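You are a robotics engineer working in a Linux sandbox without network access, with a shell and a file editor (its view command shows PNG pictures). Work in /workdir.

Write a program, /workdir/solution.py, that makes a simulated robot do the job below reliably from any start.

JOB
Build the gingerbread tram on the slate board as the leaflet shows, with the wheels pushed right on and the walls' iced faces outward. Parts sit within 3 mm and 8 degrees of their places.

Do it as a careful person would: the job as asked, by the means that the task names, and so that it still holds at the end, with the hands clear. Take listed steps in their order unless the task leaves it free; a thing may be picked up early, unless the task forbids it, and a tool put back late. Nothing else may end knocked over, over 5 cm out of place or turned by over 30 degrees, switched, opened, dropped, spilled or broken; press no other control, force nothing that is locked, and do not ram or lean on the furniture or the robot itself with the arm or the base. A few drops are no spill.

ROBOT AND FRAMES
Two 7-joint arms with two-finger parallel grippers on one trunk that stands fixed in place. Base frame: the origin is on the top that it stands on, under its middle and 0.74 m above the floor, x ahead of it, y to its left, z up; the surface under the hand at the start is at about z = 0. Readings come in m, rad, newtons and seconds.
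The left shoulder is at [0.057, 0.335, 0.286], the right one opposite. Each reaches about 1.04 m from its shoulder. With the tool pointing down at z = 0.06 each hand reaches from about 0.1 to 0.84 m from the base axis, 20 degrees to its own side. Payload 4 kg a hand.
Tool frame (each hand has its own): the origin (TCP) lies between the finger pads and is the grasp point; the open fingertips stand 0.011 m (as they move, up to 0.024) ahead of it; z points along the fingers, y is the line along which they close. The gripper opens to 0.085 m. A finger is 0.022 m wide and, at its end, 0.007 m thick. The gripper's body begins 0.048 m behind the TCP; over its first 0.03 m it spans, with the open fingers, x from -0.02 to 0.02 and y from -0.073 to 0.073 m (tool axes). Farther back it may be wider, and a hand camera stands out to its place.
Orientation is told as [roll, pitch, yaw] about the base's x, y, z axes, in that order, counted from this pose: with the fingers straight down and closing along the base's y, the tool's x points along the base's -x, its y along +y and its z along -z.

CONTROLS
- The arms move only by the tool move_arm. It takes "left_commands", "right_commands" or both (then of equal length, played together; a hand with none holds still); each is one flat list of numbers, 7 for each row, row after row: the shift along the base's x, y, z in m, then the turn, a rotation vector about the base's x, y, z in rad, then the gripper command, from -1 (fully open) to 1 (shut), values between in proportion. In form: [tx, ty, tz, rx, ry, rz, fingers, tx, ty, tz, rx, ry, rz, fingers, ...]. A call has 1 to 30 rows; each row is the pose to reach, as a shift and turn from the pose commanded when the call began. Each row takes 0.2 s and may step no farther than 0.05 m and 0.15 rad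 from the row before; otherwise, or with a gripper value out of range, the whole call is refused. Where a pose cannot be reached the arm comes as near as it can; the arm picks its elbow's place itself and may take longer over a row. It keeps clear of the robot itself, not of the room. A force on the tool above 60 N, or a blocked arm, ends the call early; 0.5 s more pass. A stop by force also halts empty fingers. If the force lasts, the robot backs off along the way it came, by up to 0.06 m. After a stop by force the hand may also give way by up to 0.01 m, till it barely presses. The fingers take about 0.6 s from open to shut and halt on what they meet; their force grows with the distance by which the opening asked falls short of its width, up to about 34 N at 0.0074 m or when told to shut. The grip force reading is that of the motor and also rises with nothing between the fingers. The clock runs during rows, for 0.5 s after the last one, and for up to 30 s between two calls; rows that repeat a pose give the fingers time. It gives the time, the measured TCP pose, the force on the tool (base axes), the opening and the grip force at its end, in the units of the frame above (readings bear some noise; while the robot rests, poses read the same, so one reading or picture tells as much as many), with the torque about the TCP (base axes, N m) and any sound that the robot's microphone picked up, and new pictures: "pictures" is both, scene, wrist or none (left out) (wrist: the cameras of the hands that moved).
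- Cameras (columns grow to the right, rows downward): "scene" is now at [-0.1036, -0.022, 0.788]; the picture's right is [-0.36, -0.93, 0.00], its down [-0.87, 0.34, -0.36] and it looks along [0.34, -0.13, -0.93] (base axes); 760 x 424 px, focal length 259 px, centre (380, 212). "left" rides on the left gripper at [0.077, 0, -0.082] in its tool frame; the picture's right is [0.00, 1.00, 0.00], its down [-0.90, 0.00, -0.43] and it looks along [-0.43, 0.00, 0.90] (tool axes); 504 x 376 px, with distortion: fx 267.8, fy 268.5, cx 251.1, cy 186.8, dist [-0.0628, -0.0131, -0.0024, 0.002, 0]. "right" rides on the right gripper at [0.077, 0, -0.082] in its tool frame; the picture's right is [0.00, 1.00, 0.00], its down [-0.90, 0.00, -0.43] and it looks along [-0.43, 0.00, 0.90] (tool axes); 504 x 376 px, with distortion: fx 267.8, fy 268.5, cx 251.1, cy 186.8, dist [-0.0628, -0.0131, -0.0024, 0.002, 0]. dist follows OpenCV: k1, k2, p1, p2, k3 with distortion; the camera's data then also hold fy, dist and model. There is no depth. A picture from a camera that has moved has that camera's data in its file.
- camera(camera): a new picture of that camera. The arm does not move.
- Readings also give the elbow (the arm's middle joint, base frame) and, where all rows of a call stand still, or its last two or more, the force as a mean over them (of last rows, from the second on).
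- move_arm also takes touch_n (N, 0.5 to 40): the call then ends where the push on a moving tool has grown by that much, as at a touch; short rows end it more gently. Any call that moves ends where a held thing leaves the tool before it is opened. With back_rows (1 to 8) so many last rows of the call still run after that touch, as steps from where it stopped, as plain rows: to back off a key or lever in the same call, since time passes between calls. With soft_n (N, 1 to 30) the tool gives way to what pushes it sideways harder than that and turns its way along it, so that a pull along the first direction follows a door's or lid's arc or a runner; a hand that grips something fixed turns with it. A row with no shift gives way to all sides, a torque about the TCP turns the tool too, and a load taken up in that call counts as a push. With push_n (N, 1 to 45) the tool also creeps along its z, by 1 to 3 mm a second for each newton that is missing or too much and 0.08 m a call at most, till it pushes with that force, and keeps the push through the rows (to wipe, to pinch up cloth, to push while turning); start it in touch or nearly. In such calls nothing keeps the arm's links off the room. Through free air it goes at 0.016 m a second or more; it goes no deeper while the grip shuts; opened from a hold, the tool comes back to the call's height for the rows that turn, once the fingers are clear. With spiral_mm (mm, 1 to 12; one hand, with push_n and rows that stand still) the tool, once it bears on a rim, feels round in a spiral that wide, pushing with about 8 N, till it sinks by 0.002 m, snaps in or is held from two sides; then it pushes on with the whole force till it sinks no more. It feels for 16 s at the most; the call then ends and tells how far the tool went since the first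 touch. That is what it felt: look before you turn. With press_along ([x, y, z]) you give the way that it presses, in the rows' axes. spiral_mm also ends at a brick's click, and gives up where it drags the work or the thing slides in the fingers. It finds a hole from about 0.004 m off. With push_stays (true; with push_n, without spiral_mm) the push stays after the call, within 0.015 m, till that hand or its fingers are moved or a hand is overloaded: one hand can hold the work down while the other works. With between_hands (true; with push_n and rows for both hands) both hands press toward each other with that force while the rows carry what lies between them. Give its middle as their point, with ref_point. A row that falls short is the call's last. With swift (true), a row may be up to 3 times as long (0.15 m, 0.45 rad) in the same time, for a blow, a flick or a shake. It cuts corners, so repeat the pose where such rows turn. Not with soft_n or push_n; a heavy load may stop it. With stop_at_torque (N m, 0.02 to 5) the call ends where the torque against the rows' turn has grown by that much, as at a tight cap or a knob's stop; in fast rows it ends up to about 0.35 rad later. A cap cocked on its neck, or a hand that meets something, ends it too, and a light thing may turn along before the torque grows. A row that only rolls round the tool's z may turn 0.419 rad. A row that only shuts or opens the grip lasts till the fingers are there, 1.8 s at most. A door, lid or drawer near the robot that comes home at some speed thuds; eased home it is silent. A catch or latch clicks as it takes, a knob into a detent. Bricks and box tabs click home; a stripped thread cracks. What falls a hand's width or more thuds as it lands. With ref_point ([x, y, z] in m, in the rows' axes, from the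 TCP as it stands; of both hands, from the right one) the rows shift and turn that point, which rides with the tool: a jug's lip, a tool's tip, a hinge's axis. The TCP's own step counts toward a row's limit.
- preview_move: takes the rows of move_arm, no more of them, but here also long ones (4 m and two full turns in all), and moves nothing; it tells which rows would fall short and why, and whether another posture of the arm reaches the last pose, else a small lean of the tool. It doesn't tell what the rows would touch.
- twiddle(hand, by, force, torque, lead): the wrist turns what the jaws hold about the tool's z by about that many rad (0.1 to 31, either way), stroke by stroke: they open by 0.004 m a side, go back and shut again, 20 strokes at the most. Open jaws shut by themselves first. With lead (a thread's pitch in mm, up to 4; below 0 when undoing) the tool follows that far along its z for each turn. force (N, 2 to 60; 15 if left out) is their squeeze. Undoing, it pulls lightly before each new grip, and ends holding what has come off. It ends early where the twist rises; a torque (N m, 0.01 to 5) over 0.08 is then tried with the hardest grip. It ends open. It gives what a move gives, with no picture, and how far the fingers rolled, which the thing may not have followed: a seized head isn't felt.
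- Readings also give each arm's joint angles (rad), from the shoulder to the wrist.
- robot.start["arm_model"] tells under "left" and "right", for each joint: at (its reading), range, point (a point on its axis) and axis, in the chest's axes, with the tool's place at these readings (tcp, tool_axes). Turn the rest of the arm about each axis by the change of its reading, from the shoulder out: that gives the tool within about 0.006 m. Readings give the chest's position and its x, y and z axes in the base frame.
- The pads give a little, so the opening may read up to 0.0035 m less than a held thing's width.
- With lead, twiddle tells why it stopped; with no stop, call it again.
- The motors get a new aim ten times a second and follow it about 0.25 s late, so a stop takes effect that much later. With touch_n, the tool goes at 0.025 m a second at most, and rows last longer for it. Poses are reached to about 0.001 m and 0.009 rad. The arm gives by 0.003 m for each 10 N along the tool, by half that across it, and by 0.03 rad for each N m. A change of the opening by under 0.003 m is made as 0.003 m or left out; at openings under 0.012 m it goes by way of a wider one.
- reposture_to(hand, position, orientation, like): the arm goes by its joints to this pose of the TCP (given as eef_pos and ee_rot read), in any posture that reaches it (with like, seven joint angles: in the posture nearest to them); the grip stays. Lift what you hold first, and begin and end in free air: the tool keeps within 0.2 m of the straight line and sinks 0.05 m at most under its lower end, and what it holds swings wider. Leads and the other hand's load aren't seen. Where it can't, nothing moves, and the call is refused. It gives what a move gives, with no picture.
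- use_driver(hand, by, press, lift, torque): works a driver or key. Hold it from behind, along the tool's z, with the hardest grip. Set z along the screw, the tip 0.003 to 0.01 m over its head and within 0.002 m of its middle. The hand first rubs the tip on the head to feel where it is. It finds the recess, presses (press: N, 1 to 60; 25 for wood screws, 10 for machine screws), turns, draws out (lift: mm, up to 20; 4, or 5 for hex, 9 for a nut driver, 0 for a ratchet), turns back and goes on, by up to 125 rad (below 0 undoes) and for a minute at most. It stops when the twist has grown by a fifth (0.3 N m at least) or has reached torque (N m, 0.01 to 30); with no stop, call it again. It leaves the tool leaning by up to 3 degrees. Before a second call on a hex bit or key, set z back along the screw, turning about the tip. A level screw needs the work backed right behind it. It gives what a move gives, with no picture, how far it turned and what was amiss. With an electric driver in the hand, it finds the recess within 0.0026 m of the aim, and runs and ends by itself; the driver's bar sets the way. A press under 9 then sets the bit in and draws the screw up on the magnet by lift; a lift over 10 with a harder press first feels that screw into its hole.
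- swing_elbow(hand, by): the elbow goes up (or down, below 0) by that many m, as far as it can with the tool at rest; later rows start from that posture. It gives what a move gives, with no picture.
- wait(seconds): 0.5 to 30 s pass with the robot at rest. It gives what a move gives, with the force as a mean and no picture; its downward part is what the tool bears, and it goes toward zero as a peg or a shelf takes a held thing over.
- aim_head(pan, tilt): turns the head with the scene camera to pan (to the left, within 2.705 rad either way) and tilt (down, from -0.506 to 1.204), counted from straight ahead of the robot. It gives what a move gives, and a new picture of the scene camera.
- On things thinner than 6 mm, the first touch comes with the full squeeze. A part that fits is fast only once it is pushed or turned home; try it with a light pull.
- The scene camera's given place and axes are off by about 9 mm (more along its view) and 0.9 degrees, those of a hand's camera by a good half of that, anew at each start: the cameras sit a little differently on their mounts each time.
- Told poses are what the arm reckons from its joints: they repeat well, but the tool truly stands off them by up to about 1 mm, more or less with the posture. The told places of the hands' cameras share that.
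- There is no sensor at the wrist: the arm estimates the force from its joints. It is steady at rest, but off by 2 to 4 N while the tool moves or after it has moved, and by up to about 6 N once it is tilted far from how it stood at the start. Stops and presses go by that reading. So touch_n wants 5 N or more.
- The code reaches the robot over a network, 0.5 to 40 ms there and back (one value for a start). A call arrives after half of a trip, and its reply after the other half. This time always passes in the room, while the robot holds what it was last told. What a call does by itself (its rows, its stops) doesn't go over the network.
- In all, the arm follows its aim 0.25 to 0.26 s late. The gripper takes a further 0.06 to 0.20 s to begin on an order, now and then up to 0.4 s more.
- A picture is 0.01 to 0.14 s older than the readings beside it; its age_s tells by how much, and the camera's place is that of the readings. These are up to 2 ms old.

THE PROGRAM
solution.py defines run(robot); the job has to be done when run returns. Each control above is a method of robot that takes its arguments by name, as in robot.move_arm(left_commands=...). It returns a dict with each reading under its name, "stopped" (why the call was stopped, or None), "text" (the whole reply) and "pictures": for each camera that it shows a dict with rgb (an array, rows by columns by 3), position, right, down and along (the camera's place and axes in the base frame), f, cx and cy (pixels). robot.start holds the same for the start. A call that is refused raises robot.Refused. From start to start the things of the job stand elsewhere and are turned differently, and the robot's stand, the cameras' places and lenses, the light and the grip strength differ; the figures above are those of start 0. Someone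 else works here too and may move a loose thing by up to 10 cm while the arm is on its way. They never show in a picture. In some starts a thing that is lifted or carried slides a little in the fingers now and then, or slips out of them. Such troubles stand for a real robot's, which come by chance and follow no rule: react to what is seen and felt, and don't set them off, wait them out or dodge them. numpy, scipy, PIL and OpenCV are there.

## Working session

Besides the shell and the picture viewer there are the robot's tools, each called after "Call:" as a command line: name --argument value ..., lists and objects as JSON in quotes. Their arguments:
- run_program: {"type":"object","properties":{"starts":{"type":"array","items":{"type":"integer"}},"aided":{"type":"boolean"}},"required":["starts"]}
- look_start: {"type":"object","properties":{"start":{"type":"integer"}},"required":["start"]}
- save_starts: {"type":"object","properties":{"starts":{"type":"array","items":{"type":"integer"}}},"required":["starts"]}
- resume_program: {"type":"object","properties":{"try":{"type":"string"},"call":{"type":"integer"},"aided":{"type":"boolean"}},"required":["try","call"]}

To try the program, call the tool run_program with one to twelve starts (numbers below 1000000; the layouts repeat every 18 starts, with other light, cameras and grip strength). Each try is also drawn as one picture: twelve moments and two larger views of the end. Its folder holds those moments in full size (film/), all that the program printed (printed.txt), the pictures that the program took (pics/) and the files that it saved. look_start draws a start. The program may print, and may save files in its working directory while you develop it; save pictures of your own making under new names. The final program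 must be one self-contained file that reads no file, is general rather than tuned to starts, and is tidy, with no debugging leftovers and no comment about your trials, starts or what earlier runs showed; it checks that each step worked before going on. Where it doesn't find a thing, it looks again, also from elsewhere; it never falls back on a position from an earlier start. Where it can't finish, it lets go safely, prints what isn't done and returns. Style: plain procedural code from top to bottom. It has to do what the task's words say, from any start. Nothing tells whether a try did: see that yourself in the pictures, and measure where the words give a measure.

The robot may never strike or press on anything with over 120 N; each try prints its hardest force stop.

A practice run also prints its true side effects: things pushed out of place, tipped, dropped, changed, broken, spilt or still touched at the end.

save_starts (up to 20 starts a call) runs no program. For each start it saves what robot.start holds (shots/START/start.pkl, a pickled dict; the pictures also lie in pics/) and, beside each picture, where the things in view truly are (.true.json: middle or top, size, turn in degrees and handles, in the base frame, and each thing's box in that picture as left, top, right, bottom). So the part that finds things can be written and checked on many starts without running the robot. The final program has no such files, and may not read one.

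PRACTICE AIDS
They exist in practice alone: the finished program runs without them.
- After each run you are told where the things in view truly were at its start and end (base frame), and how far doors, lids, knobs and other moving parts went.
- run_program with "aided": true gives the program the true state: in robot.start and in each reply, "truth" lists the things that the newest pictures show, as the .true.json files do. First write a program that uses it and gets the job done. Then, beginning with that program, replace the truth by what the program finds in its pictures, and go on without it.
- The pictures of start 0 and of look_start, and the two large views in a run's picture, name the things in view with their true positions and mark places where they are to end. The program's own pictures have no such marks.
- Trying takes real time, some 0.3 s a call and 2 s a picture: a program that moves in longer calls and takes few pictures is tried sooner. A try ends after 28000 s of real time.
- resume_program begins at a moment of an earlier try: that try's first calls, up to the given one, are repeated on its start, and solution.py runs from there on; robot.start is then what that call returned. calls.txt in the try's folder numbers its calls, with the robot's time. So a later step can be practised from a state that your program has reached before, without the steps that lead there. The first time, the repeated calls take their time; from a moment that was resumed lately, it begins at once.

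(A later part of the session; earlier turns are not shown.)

```bash
cd /workdir; mkdir -p dev; cat > dev/base.py <<'E'
import numpy as np, cv2, pickle, os, time
from scipy.spatial.transform import Rotation as Rot
R0=np.diag([-1.,1.,-1.])
np.set_printoptions(precision=4,suppress=True,linewidth=160)
S={}
def rpy(r,p,y): return Rot.from_euler('xyz',[r,p,y]).as_matrix()@R0
def meas(r,h): return np.array(r[h+'_eef_pos']), rpy(*r[h+'_ee_rot'])
def init(robot):
    S['robot']=robot; S['r']=robot.start
    for h in('left','right'):
        S[h]=meas(robot.start,h); S[h+'g']=-1 if robot.start[h+'_grip_width']>0.08 else 1
def gcmd(w): return float(np.clip(1-2*w/0.085,-1,1))
def go(h,p=None,R=None,g=None,step=0.045,hold=0,**kw):
    p0,Ra=S[h]
    p=p0 if p is None else np.array(p,float); R=Ra if R is None else R
    g=S[h+'g'] if g is None else g
    rv=Rot.from_matrix(R@Ra.T).as_rotvec()
    n=max(1,int(np.ceil(max(np.linalg.norm(p-p0)/step,np.linalg.norm(rv)/0.14))))
    k=int(np.ceil(n/(30-hold))); m=int(np.ceil(n/k))
    for j in range(k):
        rows=[]
        for i in list(range(1,m+1))+[m]*hold:
            f=i/m/k; rows+=list((p-p0)*f)+list(rv*f)+[g]
        a=dict(kw)
        if j<k-1: a.pop('pictures',None)
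        r=S['robot'].move_arm(**{h+'_commands':[float(x) for x in rows]},**a)
        if r['stopped']: break
    S[h]=(p,R); S[h+'g']=g; S['r']=r
    pm,Rm=meas(r,h)
    e=np.linalg.norm(pm-p); er=np.linalg.norm(Rot.from_matrix(Rm@R.T).as_rotvec())
    if r['stopped'] or e>0.003 or er>0.03:
        print('  !!',h,'stopped',r['stopped'],'err',pm-p,er,'F',r[h+'_ft_force']); S[h]=(pm,Rm)
    return r
CAMT=np.array([0.077,0,-0.082]); CAMA=np.array([-0.431,0,0.902])
def view(h,target,dist,yaw,elev_tilt=0.0,**kw):
    """camera looks at the target from dist; its view leans by elev_tilt from straight down toward heading yaw"""
    R=Rot.from_euler('z',yaw).as_matrix()@Rot.from_euler('y',-(elev_tilt-0.4456)).as_matrix()@R0
    c=np.array(target)-dist*(R@CAMA)
    return go(h,c-R@CAMT,R,hold=1,pictures='wrist',**kw)
E
cat dev/base.py > solution.py; cat >> solution.py <<'E'
def run(robot):
    init(robot)
    print(os.getcwd(), os.listdir('.'))
    print([ (t['name'],t['centre']) for t in robot.start['truth']] if isinstance(robot.start['truth'],list) else robot.start['truth'])
    go('left',[0.3,0.35,0.35])
    L=np.array([0.68,0.04,0.133])
    r=view('right',L,0.33,0.087,0.9)
    print(r['text']); print(r.keys())
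    for dy in (0.13,0.0,-0.13):
        for dz in (0.07,-0.0,-0.07):
            view('right',L+[dz*0.72-dy*0.087,dy,dz],0.17,0.087,0.9)
E
```

```text
(no output)
```

Call:
run_program --starts '[15]' --aided true

```text
start 15: the program ran to its end; ended at 18 s after 11 calls; force stops 0; side effects: none; picture: runs/003_start15/film.png
truly, at the start (base frame, m): slate board middle [0.362, -0.038, 0.03], turned -85.0 degrees; chocolate wheel middle [0.25, 0.225, 0.02], turned -120.0 degrees; chocolate wheel middle [0.293, 0.2, 0.02], turned -120.0 degrees; chocolate wheel middle [0.215, 0.164, 0.02], turned -120.0 degrees; chocolate wheel middle [0.259, 0.14, 0.02], turned -120.0 degrees; gingerbread floor middle [0.184, -0.136, 0.012], turned -112.0 degrees; gingerbread end wall middle [0.401, 0.283, 0.053], turned -64.0 degrees; gingerbread end wall middle [0.455, 0.176, 0.053], turned -64.0 degrees; gingerbread side wall middle [0.444, -0.32, 0.036], turned -105.0 degrees; gingerbread side wall middle [0.495, -0.333, 0.036], turned -105.0 degrees; gingerbread roof middle [0.325, -0.331, 0.01], turned -100.0 degrees; marzipan sign middle [0.174, 0.004, 0.009], turned 34.0 degrees; marzipan sign middle [0.471, -0.089, 0.009], turned 51.0 degrees; chocolate pantograph middle [0.307, 0.343, 0.033], turned -58.0 degrees; biscuit holder middle [0.428, 0.229, 0.011], turned -64.0 degrees; leaflet middle [0.681, 0.042, 0.133], turned -85.0 degrees
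truly, at the end (base frame, m): slate board middle [0.362, -0.038, 0.03], turned -85.0 degrees; chocolate wheel middle [0.25, 0.225, 0.02], turned -120.0 degrees; chocolate wheel middle [0.293, 0.2, 0.02], turned -120.0 degrees; chocolate wheel middle [0.215, 0.164, 0.02], turned -120.0 degrees; chocolate wheel middle [0.259, 0.14, 0.02], turned -120.0 degrees; gingerbread floor middle [0.184, -0.136, 0.012], turned -112.0 degrees; gingerbread end wall middle [0.401, 0.283, 0.053], turned -64.0 degrees; gingerbread end wall middle [0.455, 0.176, 0.053], turned -64.0 degrees; gingerbread side wall middle [0.444, -0.32, 0.036], turned -105.0 degrees; gingerbread side wall middle [0.495, -0.333, 0.036], turned -105.0 degrees; gingerbread roof middle [0.325, -0.331, 0.01], turned -100.0 degrees; marzipan sign middle [0.174, 0.004, 0.009], turned 34.0 degrees; marzipan sign middle [0.471, -0.089, 0.009], turned 51.0 degrees; chocolate pantograph middle [0.307, 0.343, 0.033], turned -58.0 degrees; leaflet middle [0.681, 0.042, 0.133], turned -85.0 degrees; biscuit holder middle [0.47, -0.326, 0.01], turned -105.0 degrees
/workdir/runs/003_start15 ['.link', 'solution.py', 'printed.txt', 'pics']
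[('slate board', [0.362, -0.038, 0.03]), ('chocolate wheel', [0.25, 0.225, 0.02]), ('chocolate wheel', [0.293, 0.2, 0.02]), ('chocolate wheel', [0.215, 0.164, 0.02]), ('chocolate wheel', [0.259, 0.14, 0.02]), ('gingerbread floor', [0.184, -0.136, 0.012]), ('gingerbread end wall', [0.401, 0.283, 0.053]), ('gingerbread end wall', [0.455, 0.176, 0.053]), ('gingerbread side wall', [0.444, -0.32, 0.036]), ('gingerbread side wall', [0.495, -0.333, 0.036]), ('gingerbread roof', [0.325, -0.331, 0.01]), ('marzipan sign', [0.174, 0.004, 0.009]), ('marzipan sign', [0.471, -0.089, 0.009]), ('chocolate pantograph', [0.307, 0.343, 0.033]), ('biscuit holder', [0.428, 0.229, 0.011]), ('leaflet', [0.681, 0.042, 0.133])]
clock: 5.0
left_eef_pos: [0.2998, 0.3501, 0.3502]
left_ee_rot: [0.0, 0.0, 0.0]
left_ft_force: [1.6, 0.1, -0.4]
left_moment: [0.01, 0.2, 0.08]
left_grip_width: 0.0851
left_finger_force: 0.0
left_joint angles: [-1.834, 0.361, -2.135, 1.848, 0.305, 1.496, 2.786]
left_elbow: [0.008, 0.4649, 0.6808]
right_eef_pos: [0.5273, 0.0271, 0.2976]
right_ee_rot: [-0.002, -0.454, 0.086]
right_ft_force: [1.2, -1.7, -1.5]
right_moment: [0.49, -0.22, -0.09]
right_grip_width: 0.0851
right_finger_force: 0.1
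right_joint angles: [0.431, 0.51, -0.607, 1.41, 0.716, 1.082, 2.016]
right_elbow: [0.2469, -0.251, 0.6551]
right joints allow a turn about the tool's z of: [6.283, -1.222]
chest position: [0.0001, 0.0002, 0.2858]
chest axes: [[1.0, 0.0001, 0.0], [-0.0001, 1.0, 0.0], [0.0, 0.0, 1.0]]
head pan, tilt: [0.141, 1.084]
dict_keys(['stopped', 'text', 'clock', 'left_eef_pos', 'left_ee_rot', 'left_ft_force', 'left_moment', 'left_grip_width', 'left_finger_force', 'left_joint angles', 'left_elbow', 'right_eef_pos', 'right_ee_rot', 'right_ft_force', 'right_moment', 'right_grip_width', 'right_finger_force', 'right_joint angles', 'right_elbow', "right joints allow a turn about the tool's z of", 'chest position', 'chest axes', 'head pan, tilt', 'truth', 'pictures'])
  !! right stopped None err [-0.0051 -0.0043  0.0004] 0.0037363081939261683 F [2.1, -2.2, -1.2]
```

```bash
cd /workdir/runs/003_start15; ls . pics film; cat calls.txt; cd /workdir; cat > dev/mont.py <<'E'
import sys,cv2,numpy as np
out,cols,sc=sys.argv[1],int(sys.argv[2]),float(sys.argv[3])
rot=False
fs=sys.argv[4:]
if fs[0]=='-r': rot=True; fs=fs[1:]
ims=[]
for f in fs:
    im=cv2.imread(f)
    if rot: im=im[::-1,::-1].copy()
    im=cv2.resize(im,None,fx=sc,fy=sc,interpolation=cv2.INTER_CUBIC if sc>1 else cv2.INTER_AREA)
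    cv2.putText(im,f.split('/')[-1][:-4],(3,14),0,0.45,(0,255,255),1)
    ims.append(im)
H=max(i.shape[0] for i in ims);W=max(i.shape[1] for i in ims)
ims=[cv2.copyMakeBorder(i,0,H-i.shape[0],0,W-i.shape[1],0) for i in ims]
while len(ims)%cols: ims.append(np.zeros_like(ims[0]))
cv2.imwrite(out,np.vstack([np.hstack(ims[i:i+cols]) for i in range(0,len(ims),cols)]))
E
python3 dev/mont.py tmp/a.png 3 1.2 -r $(ls runs/003_start15/pics/*right.png | tail -9)
```

```text
.:
calls.txt
film
film.png
pics
printed.txt
solution.py

film:
00_0s.png
01_0s.png
02_5s.png
03_5s.png
04_5s.png
05_10s.png
06_10s.png
07_16s.png
08_16s.png
09_16s.png
10_18s.png
11_18s.png

pics:
000_left.json
000_left.png
000_right.json
000_right.png
000_scene.json
000_scene.png
002_right.json
002_right.png
004_right.json
004_right.png
005_right.json
005_right.png
006_right.json
006_right.png
008_right.json
008_right.png
009_right.json
009_right.png
010_right.json
010_right.png
011_right.json
011_right.png
013_right.json
013_right.png
014_right.json
014_right.png
1 3.3 s move_arm
2 5.0 s move_arm
3 7.2 s move_arm
4 9.0 s move_arm
5 10.2 s move_arm
6 11.9 s move_arm
7 13.1 s move_arm
8 14.2 s move_arm
9 16.1 s move_arm
10 17.2 s move_arm
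11 18.4 s move_arm
```

View /workdir/runs/003_start15/film.png

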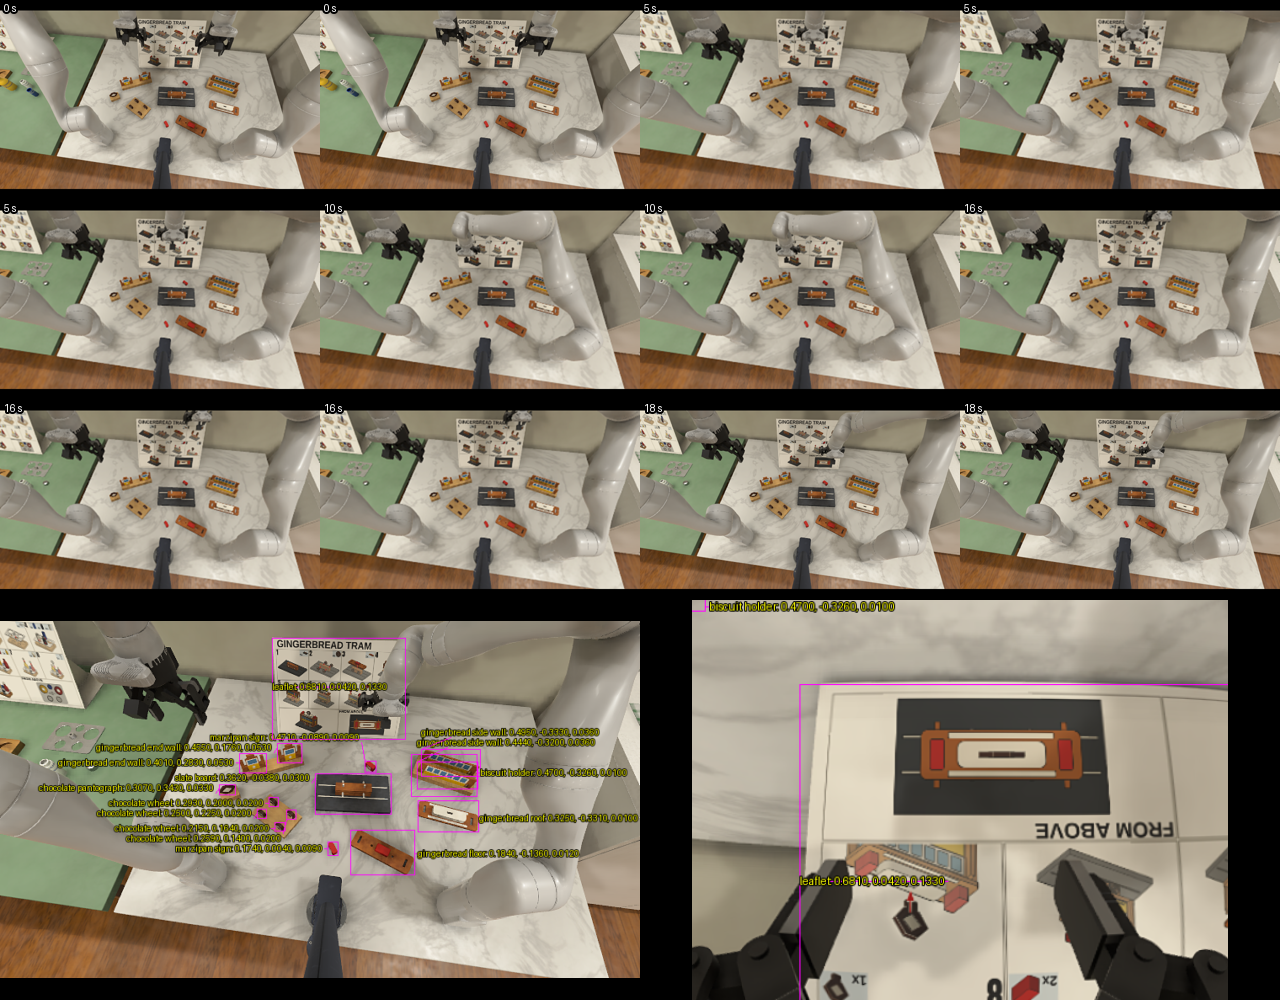

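View /workdir/tmp/a.png

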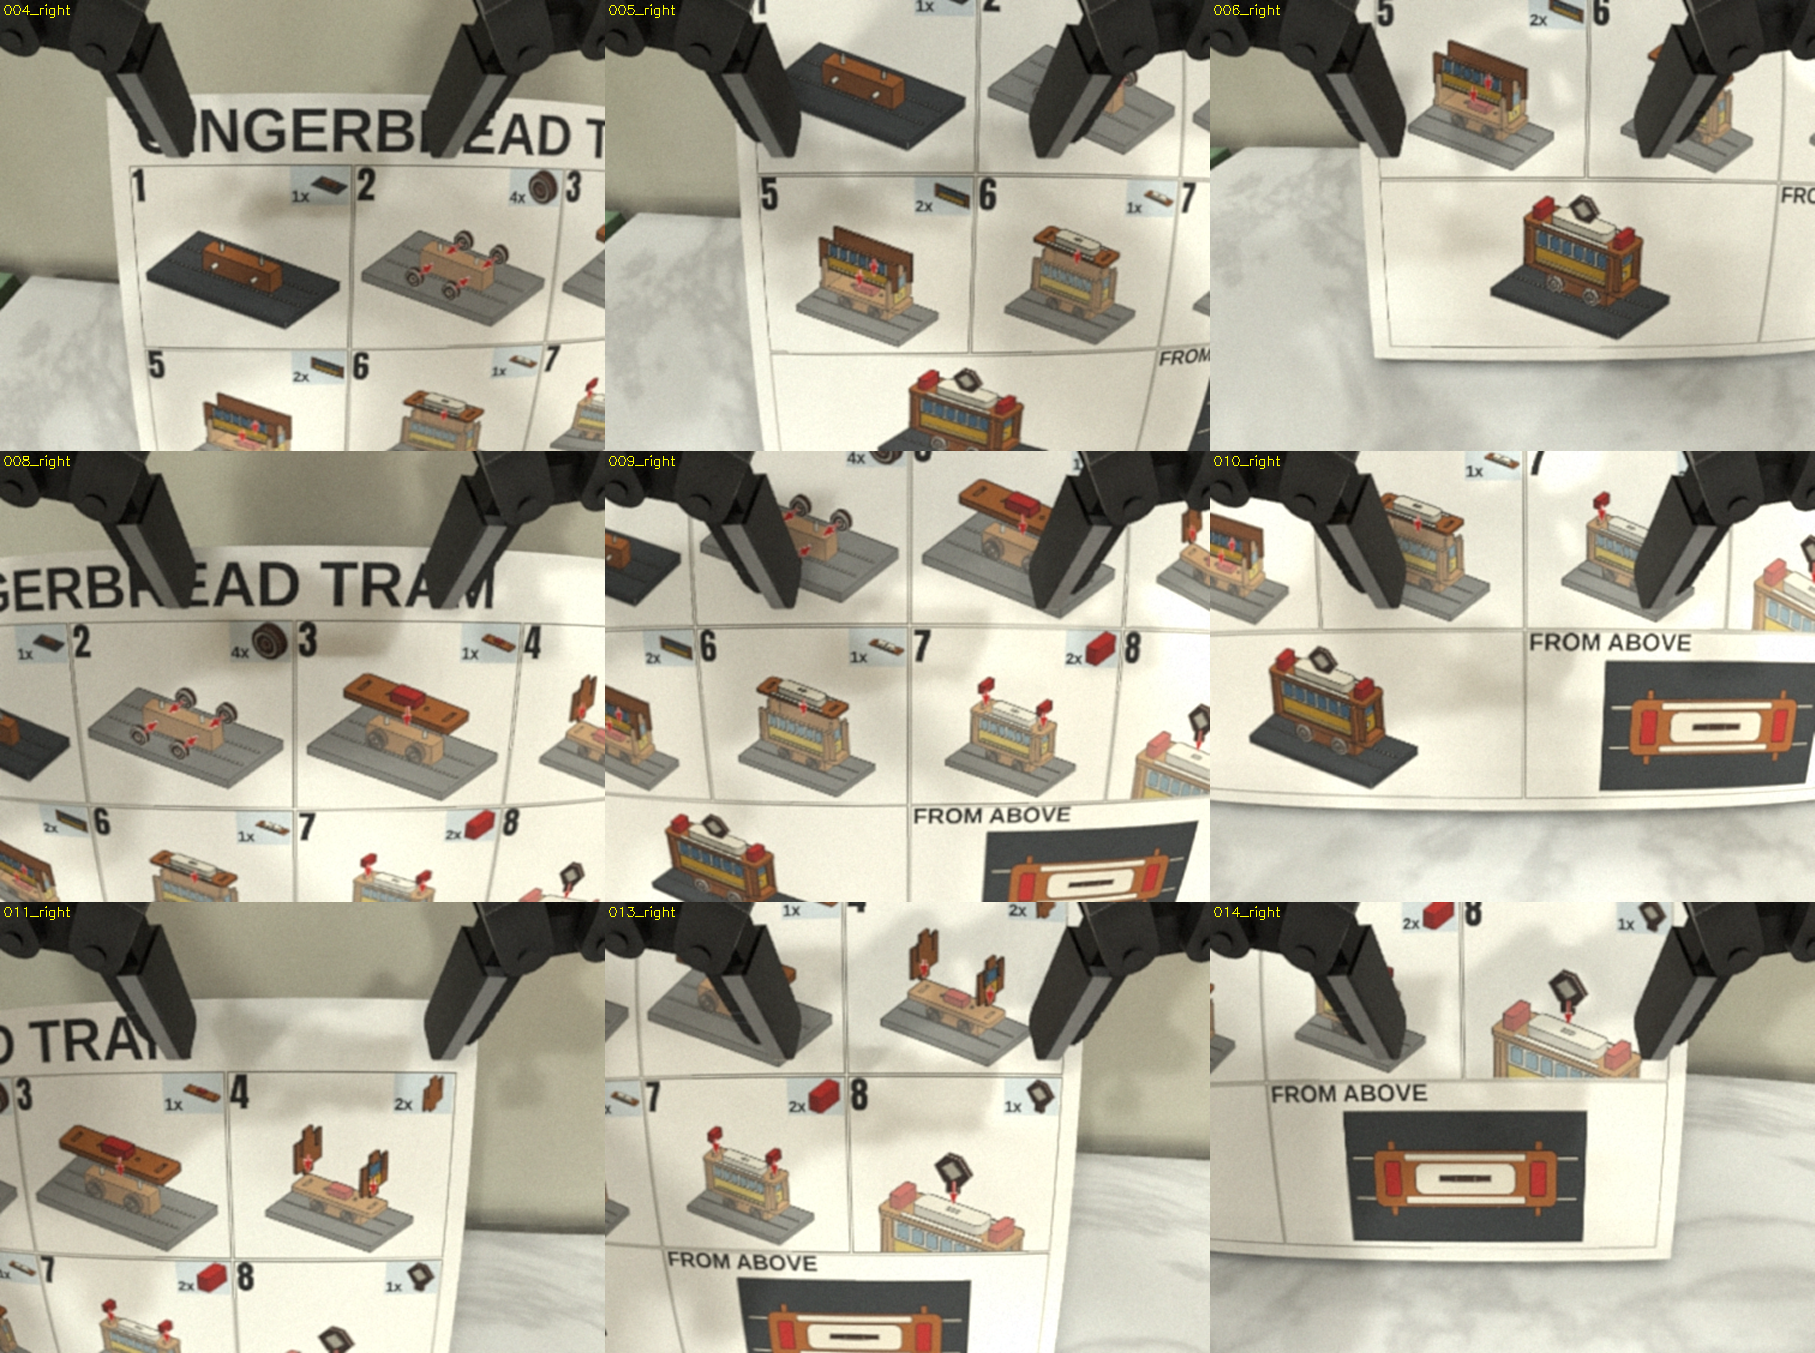

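```bash
cd /workdir; cat dev/base.py > solution.py; cat >> solution.py <<'E'
def run(robot):
    init(robot)
    T={}
    for t in robot.start['truth']: T.setdefault(t['name'],[]).append(t)
    go('left',[0.3,0.45,0.35])
    def vs(h,c,specs,name):
        for d,yaw,tilt in specs:
            r=view(h,c,d,yaw,tilt)
            p=r['pictures'][h]
            S['n']=S.get('n',0)+1
            cv2.imwrite('v_%s_%02d.png'%(name,S['n']),p['rgb'][:,:,::-1])
            pickle.dump(p,open('v_%s_%02d.pkl'%(name,S['n']),'wb'))
        p,R=S[h]; go(h,[p[0],p[1],0.2])
    def P(n,i=0): t=T[n][i]; return np.array(t['centre']),np.radians(t['yaw'])
    c,y=P('slate board'); y+=np.pi/2
    vs('right',[c[0],c[1],0.04],[(0.22,y,0),(0.16,y,0),(0.17,y,0.45),(0.19,y,0.8),(0.19,y+1.57,0.6),(0.17,y+1.57,0.0)],'board')
    c,y=P('gingerbread floor'); y+=np.pi/2
    vs('right',[c[0],c[1],0.006],[(0.16,y,0),(0.16,y,0.45),(0.16,y+1.57,0.45)],'floor')
    c,y=P('gingerbread roof'); y+=np.pi/2
    vs('right',[c[0],c[1],0.01],[(0.16,y,0),(0.16,y,0.5),(0.16,y+1.57,0.5)],'roof')
    c,y=P('gingerbread side wall'); y+=np.pi/2
    vs('right',[c[0],c[1],0.04],[(0.2,y,0),(0.2,y,0.8),(0.2,y+1.57,0.6),(0.2,y+2.8,0.8)],'side')
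    go('right',[0.4,-0.3,0.25],rpy(0,0,0))
    c,y=P('marzipan sign',1); y=y-np.pi/2
    vs('right',[c[0],c[1],0.009],[(0.15,y,0),(0.14,y,0.7),(0.14,y+1.57,0.7)],'sign')
    go('right',[0.35,-0.4,0.3],rpy(0,0,0))
    c,y=P('gingerbread end wall',1); y+=np.pi/2
    vs('left',[c[0],c[1],0.06],[(0.18,y,0),(0.17,y,0.8),(0.2,y-1.57,0.6),(0.18,y-2.8,0.8)],'end')
    go('left',[0.3,0.3,0.25],rpy(0,0,0))
    c,y=P('chocolate pantograph'); y+=np.pi/2
    vs('left',[c[0],c[1],0.035],[(0.16,y,0),(0.15,y,0.8),(0.16,y-1.57,0.6)],'panto')
    c,y=P('chocolate wheel',0); y+=np.pi/2
    c=np.mean([t['centre'] for t in T['chocolate wheel']],axis=0)
    vs('left',[c[0],c[1],0.02],[(0.16,y,0),(0.16,y,0.8),(0.16,y-1.57,0.6),(0.16,y-2.8,0.8)],'wheel')
E
```

```text
(no output)
```

Call:
run_program --starts '[15]' --aided true

```text
start 15: the program ran to its end; ended at 86 s after 42 calls; force stops 0; side effects: none; picture: runs/004_start15/film.png
truly, at the start (base frame, m): slate board middle [0.362, -0.038, 0.03], turned -85.0 degrees; chocolate wheel middle [0.25, 0.225, 0.02], turned -120.0 degrees; chocolate wheel middle [0.293, 0.2, 0.02], turned -120.0 degrees; chocolate wheel middle [0.215, 0.164, 0.02], turned -120.0 degrees; chocolate wheel middle [0.259, 0.14, 0.02], turned -120.0 degrees; gingerbread floor middle [0.184, -0.136, 0.012], turned -112.0 degrees; gingerbread end wall middle [0.401, 0.283, 0.053], turned -64.0 degrees; gingerbread end wall middle [0.455, 0.176, 0.053], turned -64.0 degrees; gingerbread side wall middle [0.444, -0.32, 0.036], turned -105.0 degrees; gingerbread side wall middle [0.495, -0.333, 0.036], turned -105.0 degrees; gingerbread roof middle [0.325, -0.331, 0.01], turned -100.0 degrees; marzipan sign middle [0.174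, 0.004, 0.009], turned 34.0 degrees; marzipan sign middle [0.471, -0.089, 0.009], turned 51.0 degrees; chocolate pantograph middle [0.307, 0.343, 0.033], turned -58.0 degrees; biscuit holder middle [0.428, 0.229, 0.011], turned -64.0 degrees; leaflet middle [0.681, 0.042, 0.133], turned -85.0 degrees
truly, at the end (base frame, m): slate board middle [0.362, -0.038, 0.03], turned -85.0 degrees; chocolate wheel middle [0.25, 0.225, 0.02], turned -120.0 degrees; chocolate wheel middle [0.293, 0.2, 0.02], turned -120.0 degrees; chocolate wheel middle [0.215, 0.164, 0.02], turned -120.0 degrees; chocolate wheel middle [0.259, 0.14, 0.02], turned -120.0 degrees; gingerbread floor middle [0.184, -0.136, 0.012], turned -112.0 degrees; gingerbread end wall middle [0.455, 0.176, 0.053], turned -64.0 degrees; gingerbread side wall middle [0.444, -0.32, 0.036], turned -105.0 degrees; gingerbread side wall middle [0.495, -0.333, 0.036], turned -105.0 degrees; gingerbread roof middle [0.325, -0.331, 0.01], turned -100.0 degrees; marzipan sign middle [0.174, 0.004, 0.009], turned 34.0 degrees; marzipan sign middle [0.561, -0.086, 0.009], turned 70.0 degrees; chocolate pantograph middle [0.307, 0.343, 0.033], turned -58.0 degrees; biscuit holder middle [0.254, 0.182, 0.006], turned -120.0 degrees; biscuit holder middle [0.307, 0.343, 0.01], turned -58.0 degrees; biscuit holder middle [0.428, 0.229, 0.011], turned -64.0 degrees
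  !! right stopped None err [-0.0028  0.0026 -0.0006] 0.08700882750791909 F [1.7, -2.4, 0.1]
  !! right stopped None err [-0.0445  0.0047  0.0068] 1.322760381920078 F [1.0, -2.2, 0.4]
  !! left stopped None err [-0.0226  0.0005  0.0148] 0.900325172710982 F [0.6, 0.0, 0.1]
  !! left stopped None err [ 0.0086  0.006  -0.0002] 0.1864712675529059 F [0.3, 0.8, 0.5]
  !! left stopped None err [ 0.0054  0.0002 -0.005 ] 1.2425794180511325 F [0.2, 0.8, -1.0]
  !! left stopped None err [ 0.0123 -0.0074 -0.0027] 0.2514075399073151 F [0.6, -0.4, 0.6]
  !! left stopped None err [-0.0118  0.0031  0.0014] 1.0908474276746025 F [-0.9, 0.1, -0.7]
```

```bash
cd /workdir; ls runs/004_start15/*.png; python3 dev/mont.py tmp/a.png 3 1.3 -r runs/004_start15/v_board*.png;  python3 dev/mont.py tmp/b.png 3 1.3 -r runs/004_start15/v_floor*.png runs/004_start15/v_roof*.png; python3 dev/mont.py tmp/c.png 3 1.3 -r runs/004_start15/v_side*.png runs/004_start15/v_end*.png;  python3 dev/mont.py tmp/d.png 3 1.3 -r runs/004_start15/v_panto*.png runs/004_start15/v_wheel*.png runs/004_start15/v_sign_1[78].png
```

```text
runs/004_start15/film.png
runs/004_start15/v_board_01.png
runs/004_start15/v_board_02.png
runs/004_start15/v_board_03.png
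runs/004_start15/v_board_04.png
runs/004_start15/v_board_05.png
runs/004_start15/v_board_06.png
runs/004_start15/v_end_20.png
runs/004_start15/v_end_21.png
runs/004_start15/v_end_22.png
runs/004_start15/v_end_23.png
runs/004_start15/v_floor_07.png
runs/004_start15/v_floor_08.png
runs/004_start15/v_floor_09.png
runs/004_start15/v_panto_24.png
runs/004_start15/v_panto_25.png
runs/004_start15/v_panto_26.png
runs/004_start15/v_roof_10.png
runs/004_start15/v_roof_11.png
runs/004_start15/v_roof_12.png
runs/004_start15/v_side_13.png
runs/004_start15/v_side_14.png
runs/004_start15/v_side_15.png
runs/004_start15/v_side_16.png
runs/004_start15/v_sign_17.png
runs/004_start15/v_sign_18.png
runs/004_start15/v_sign_19.png
runs/004_start15/v_wheel_27.png
runs/004_start15/v_wheel_28.png
runs/004_start15/v_wheel_29.png
runs/004_start15/v_wheel_30.png
```

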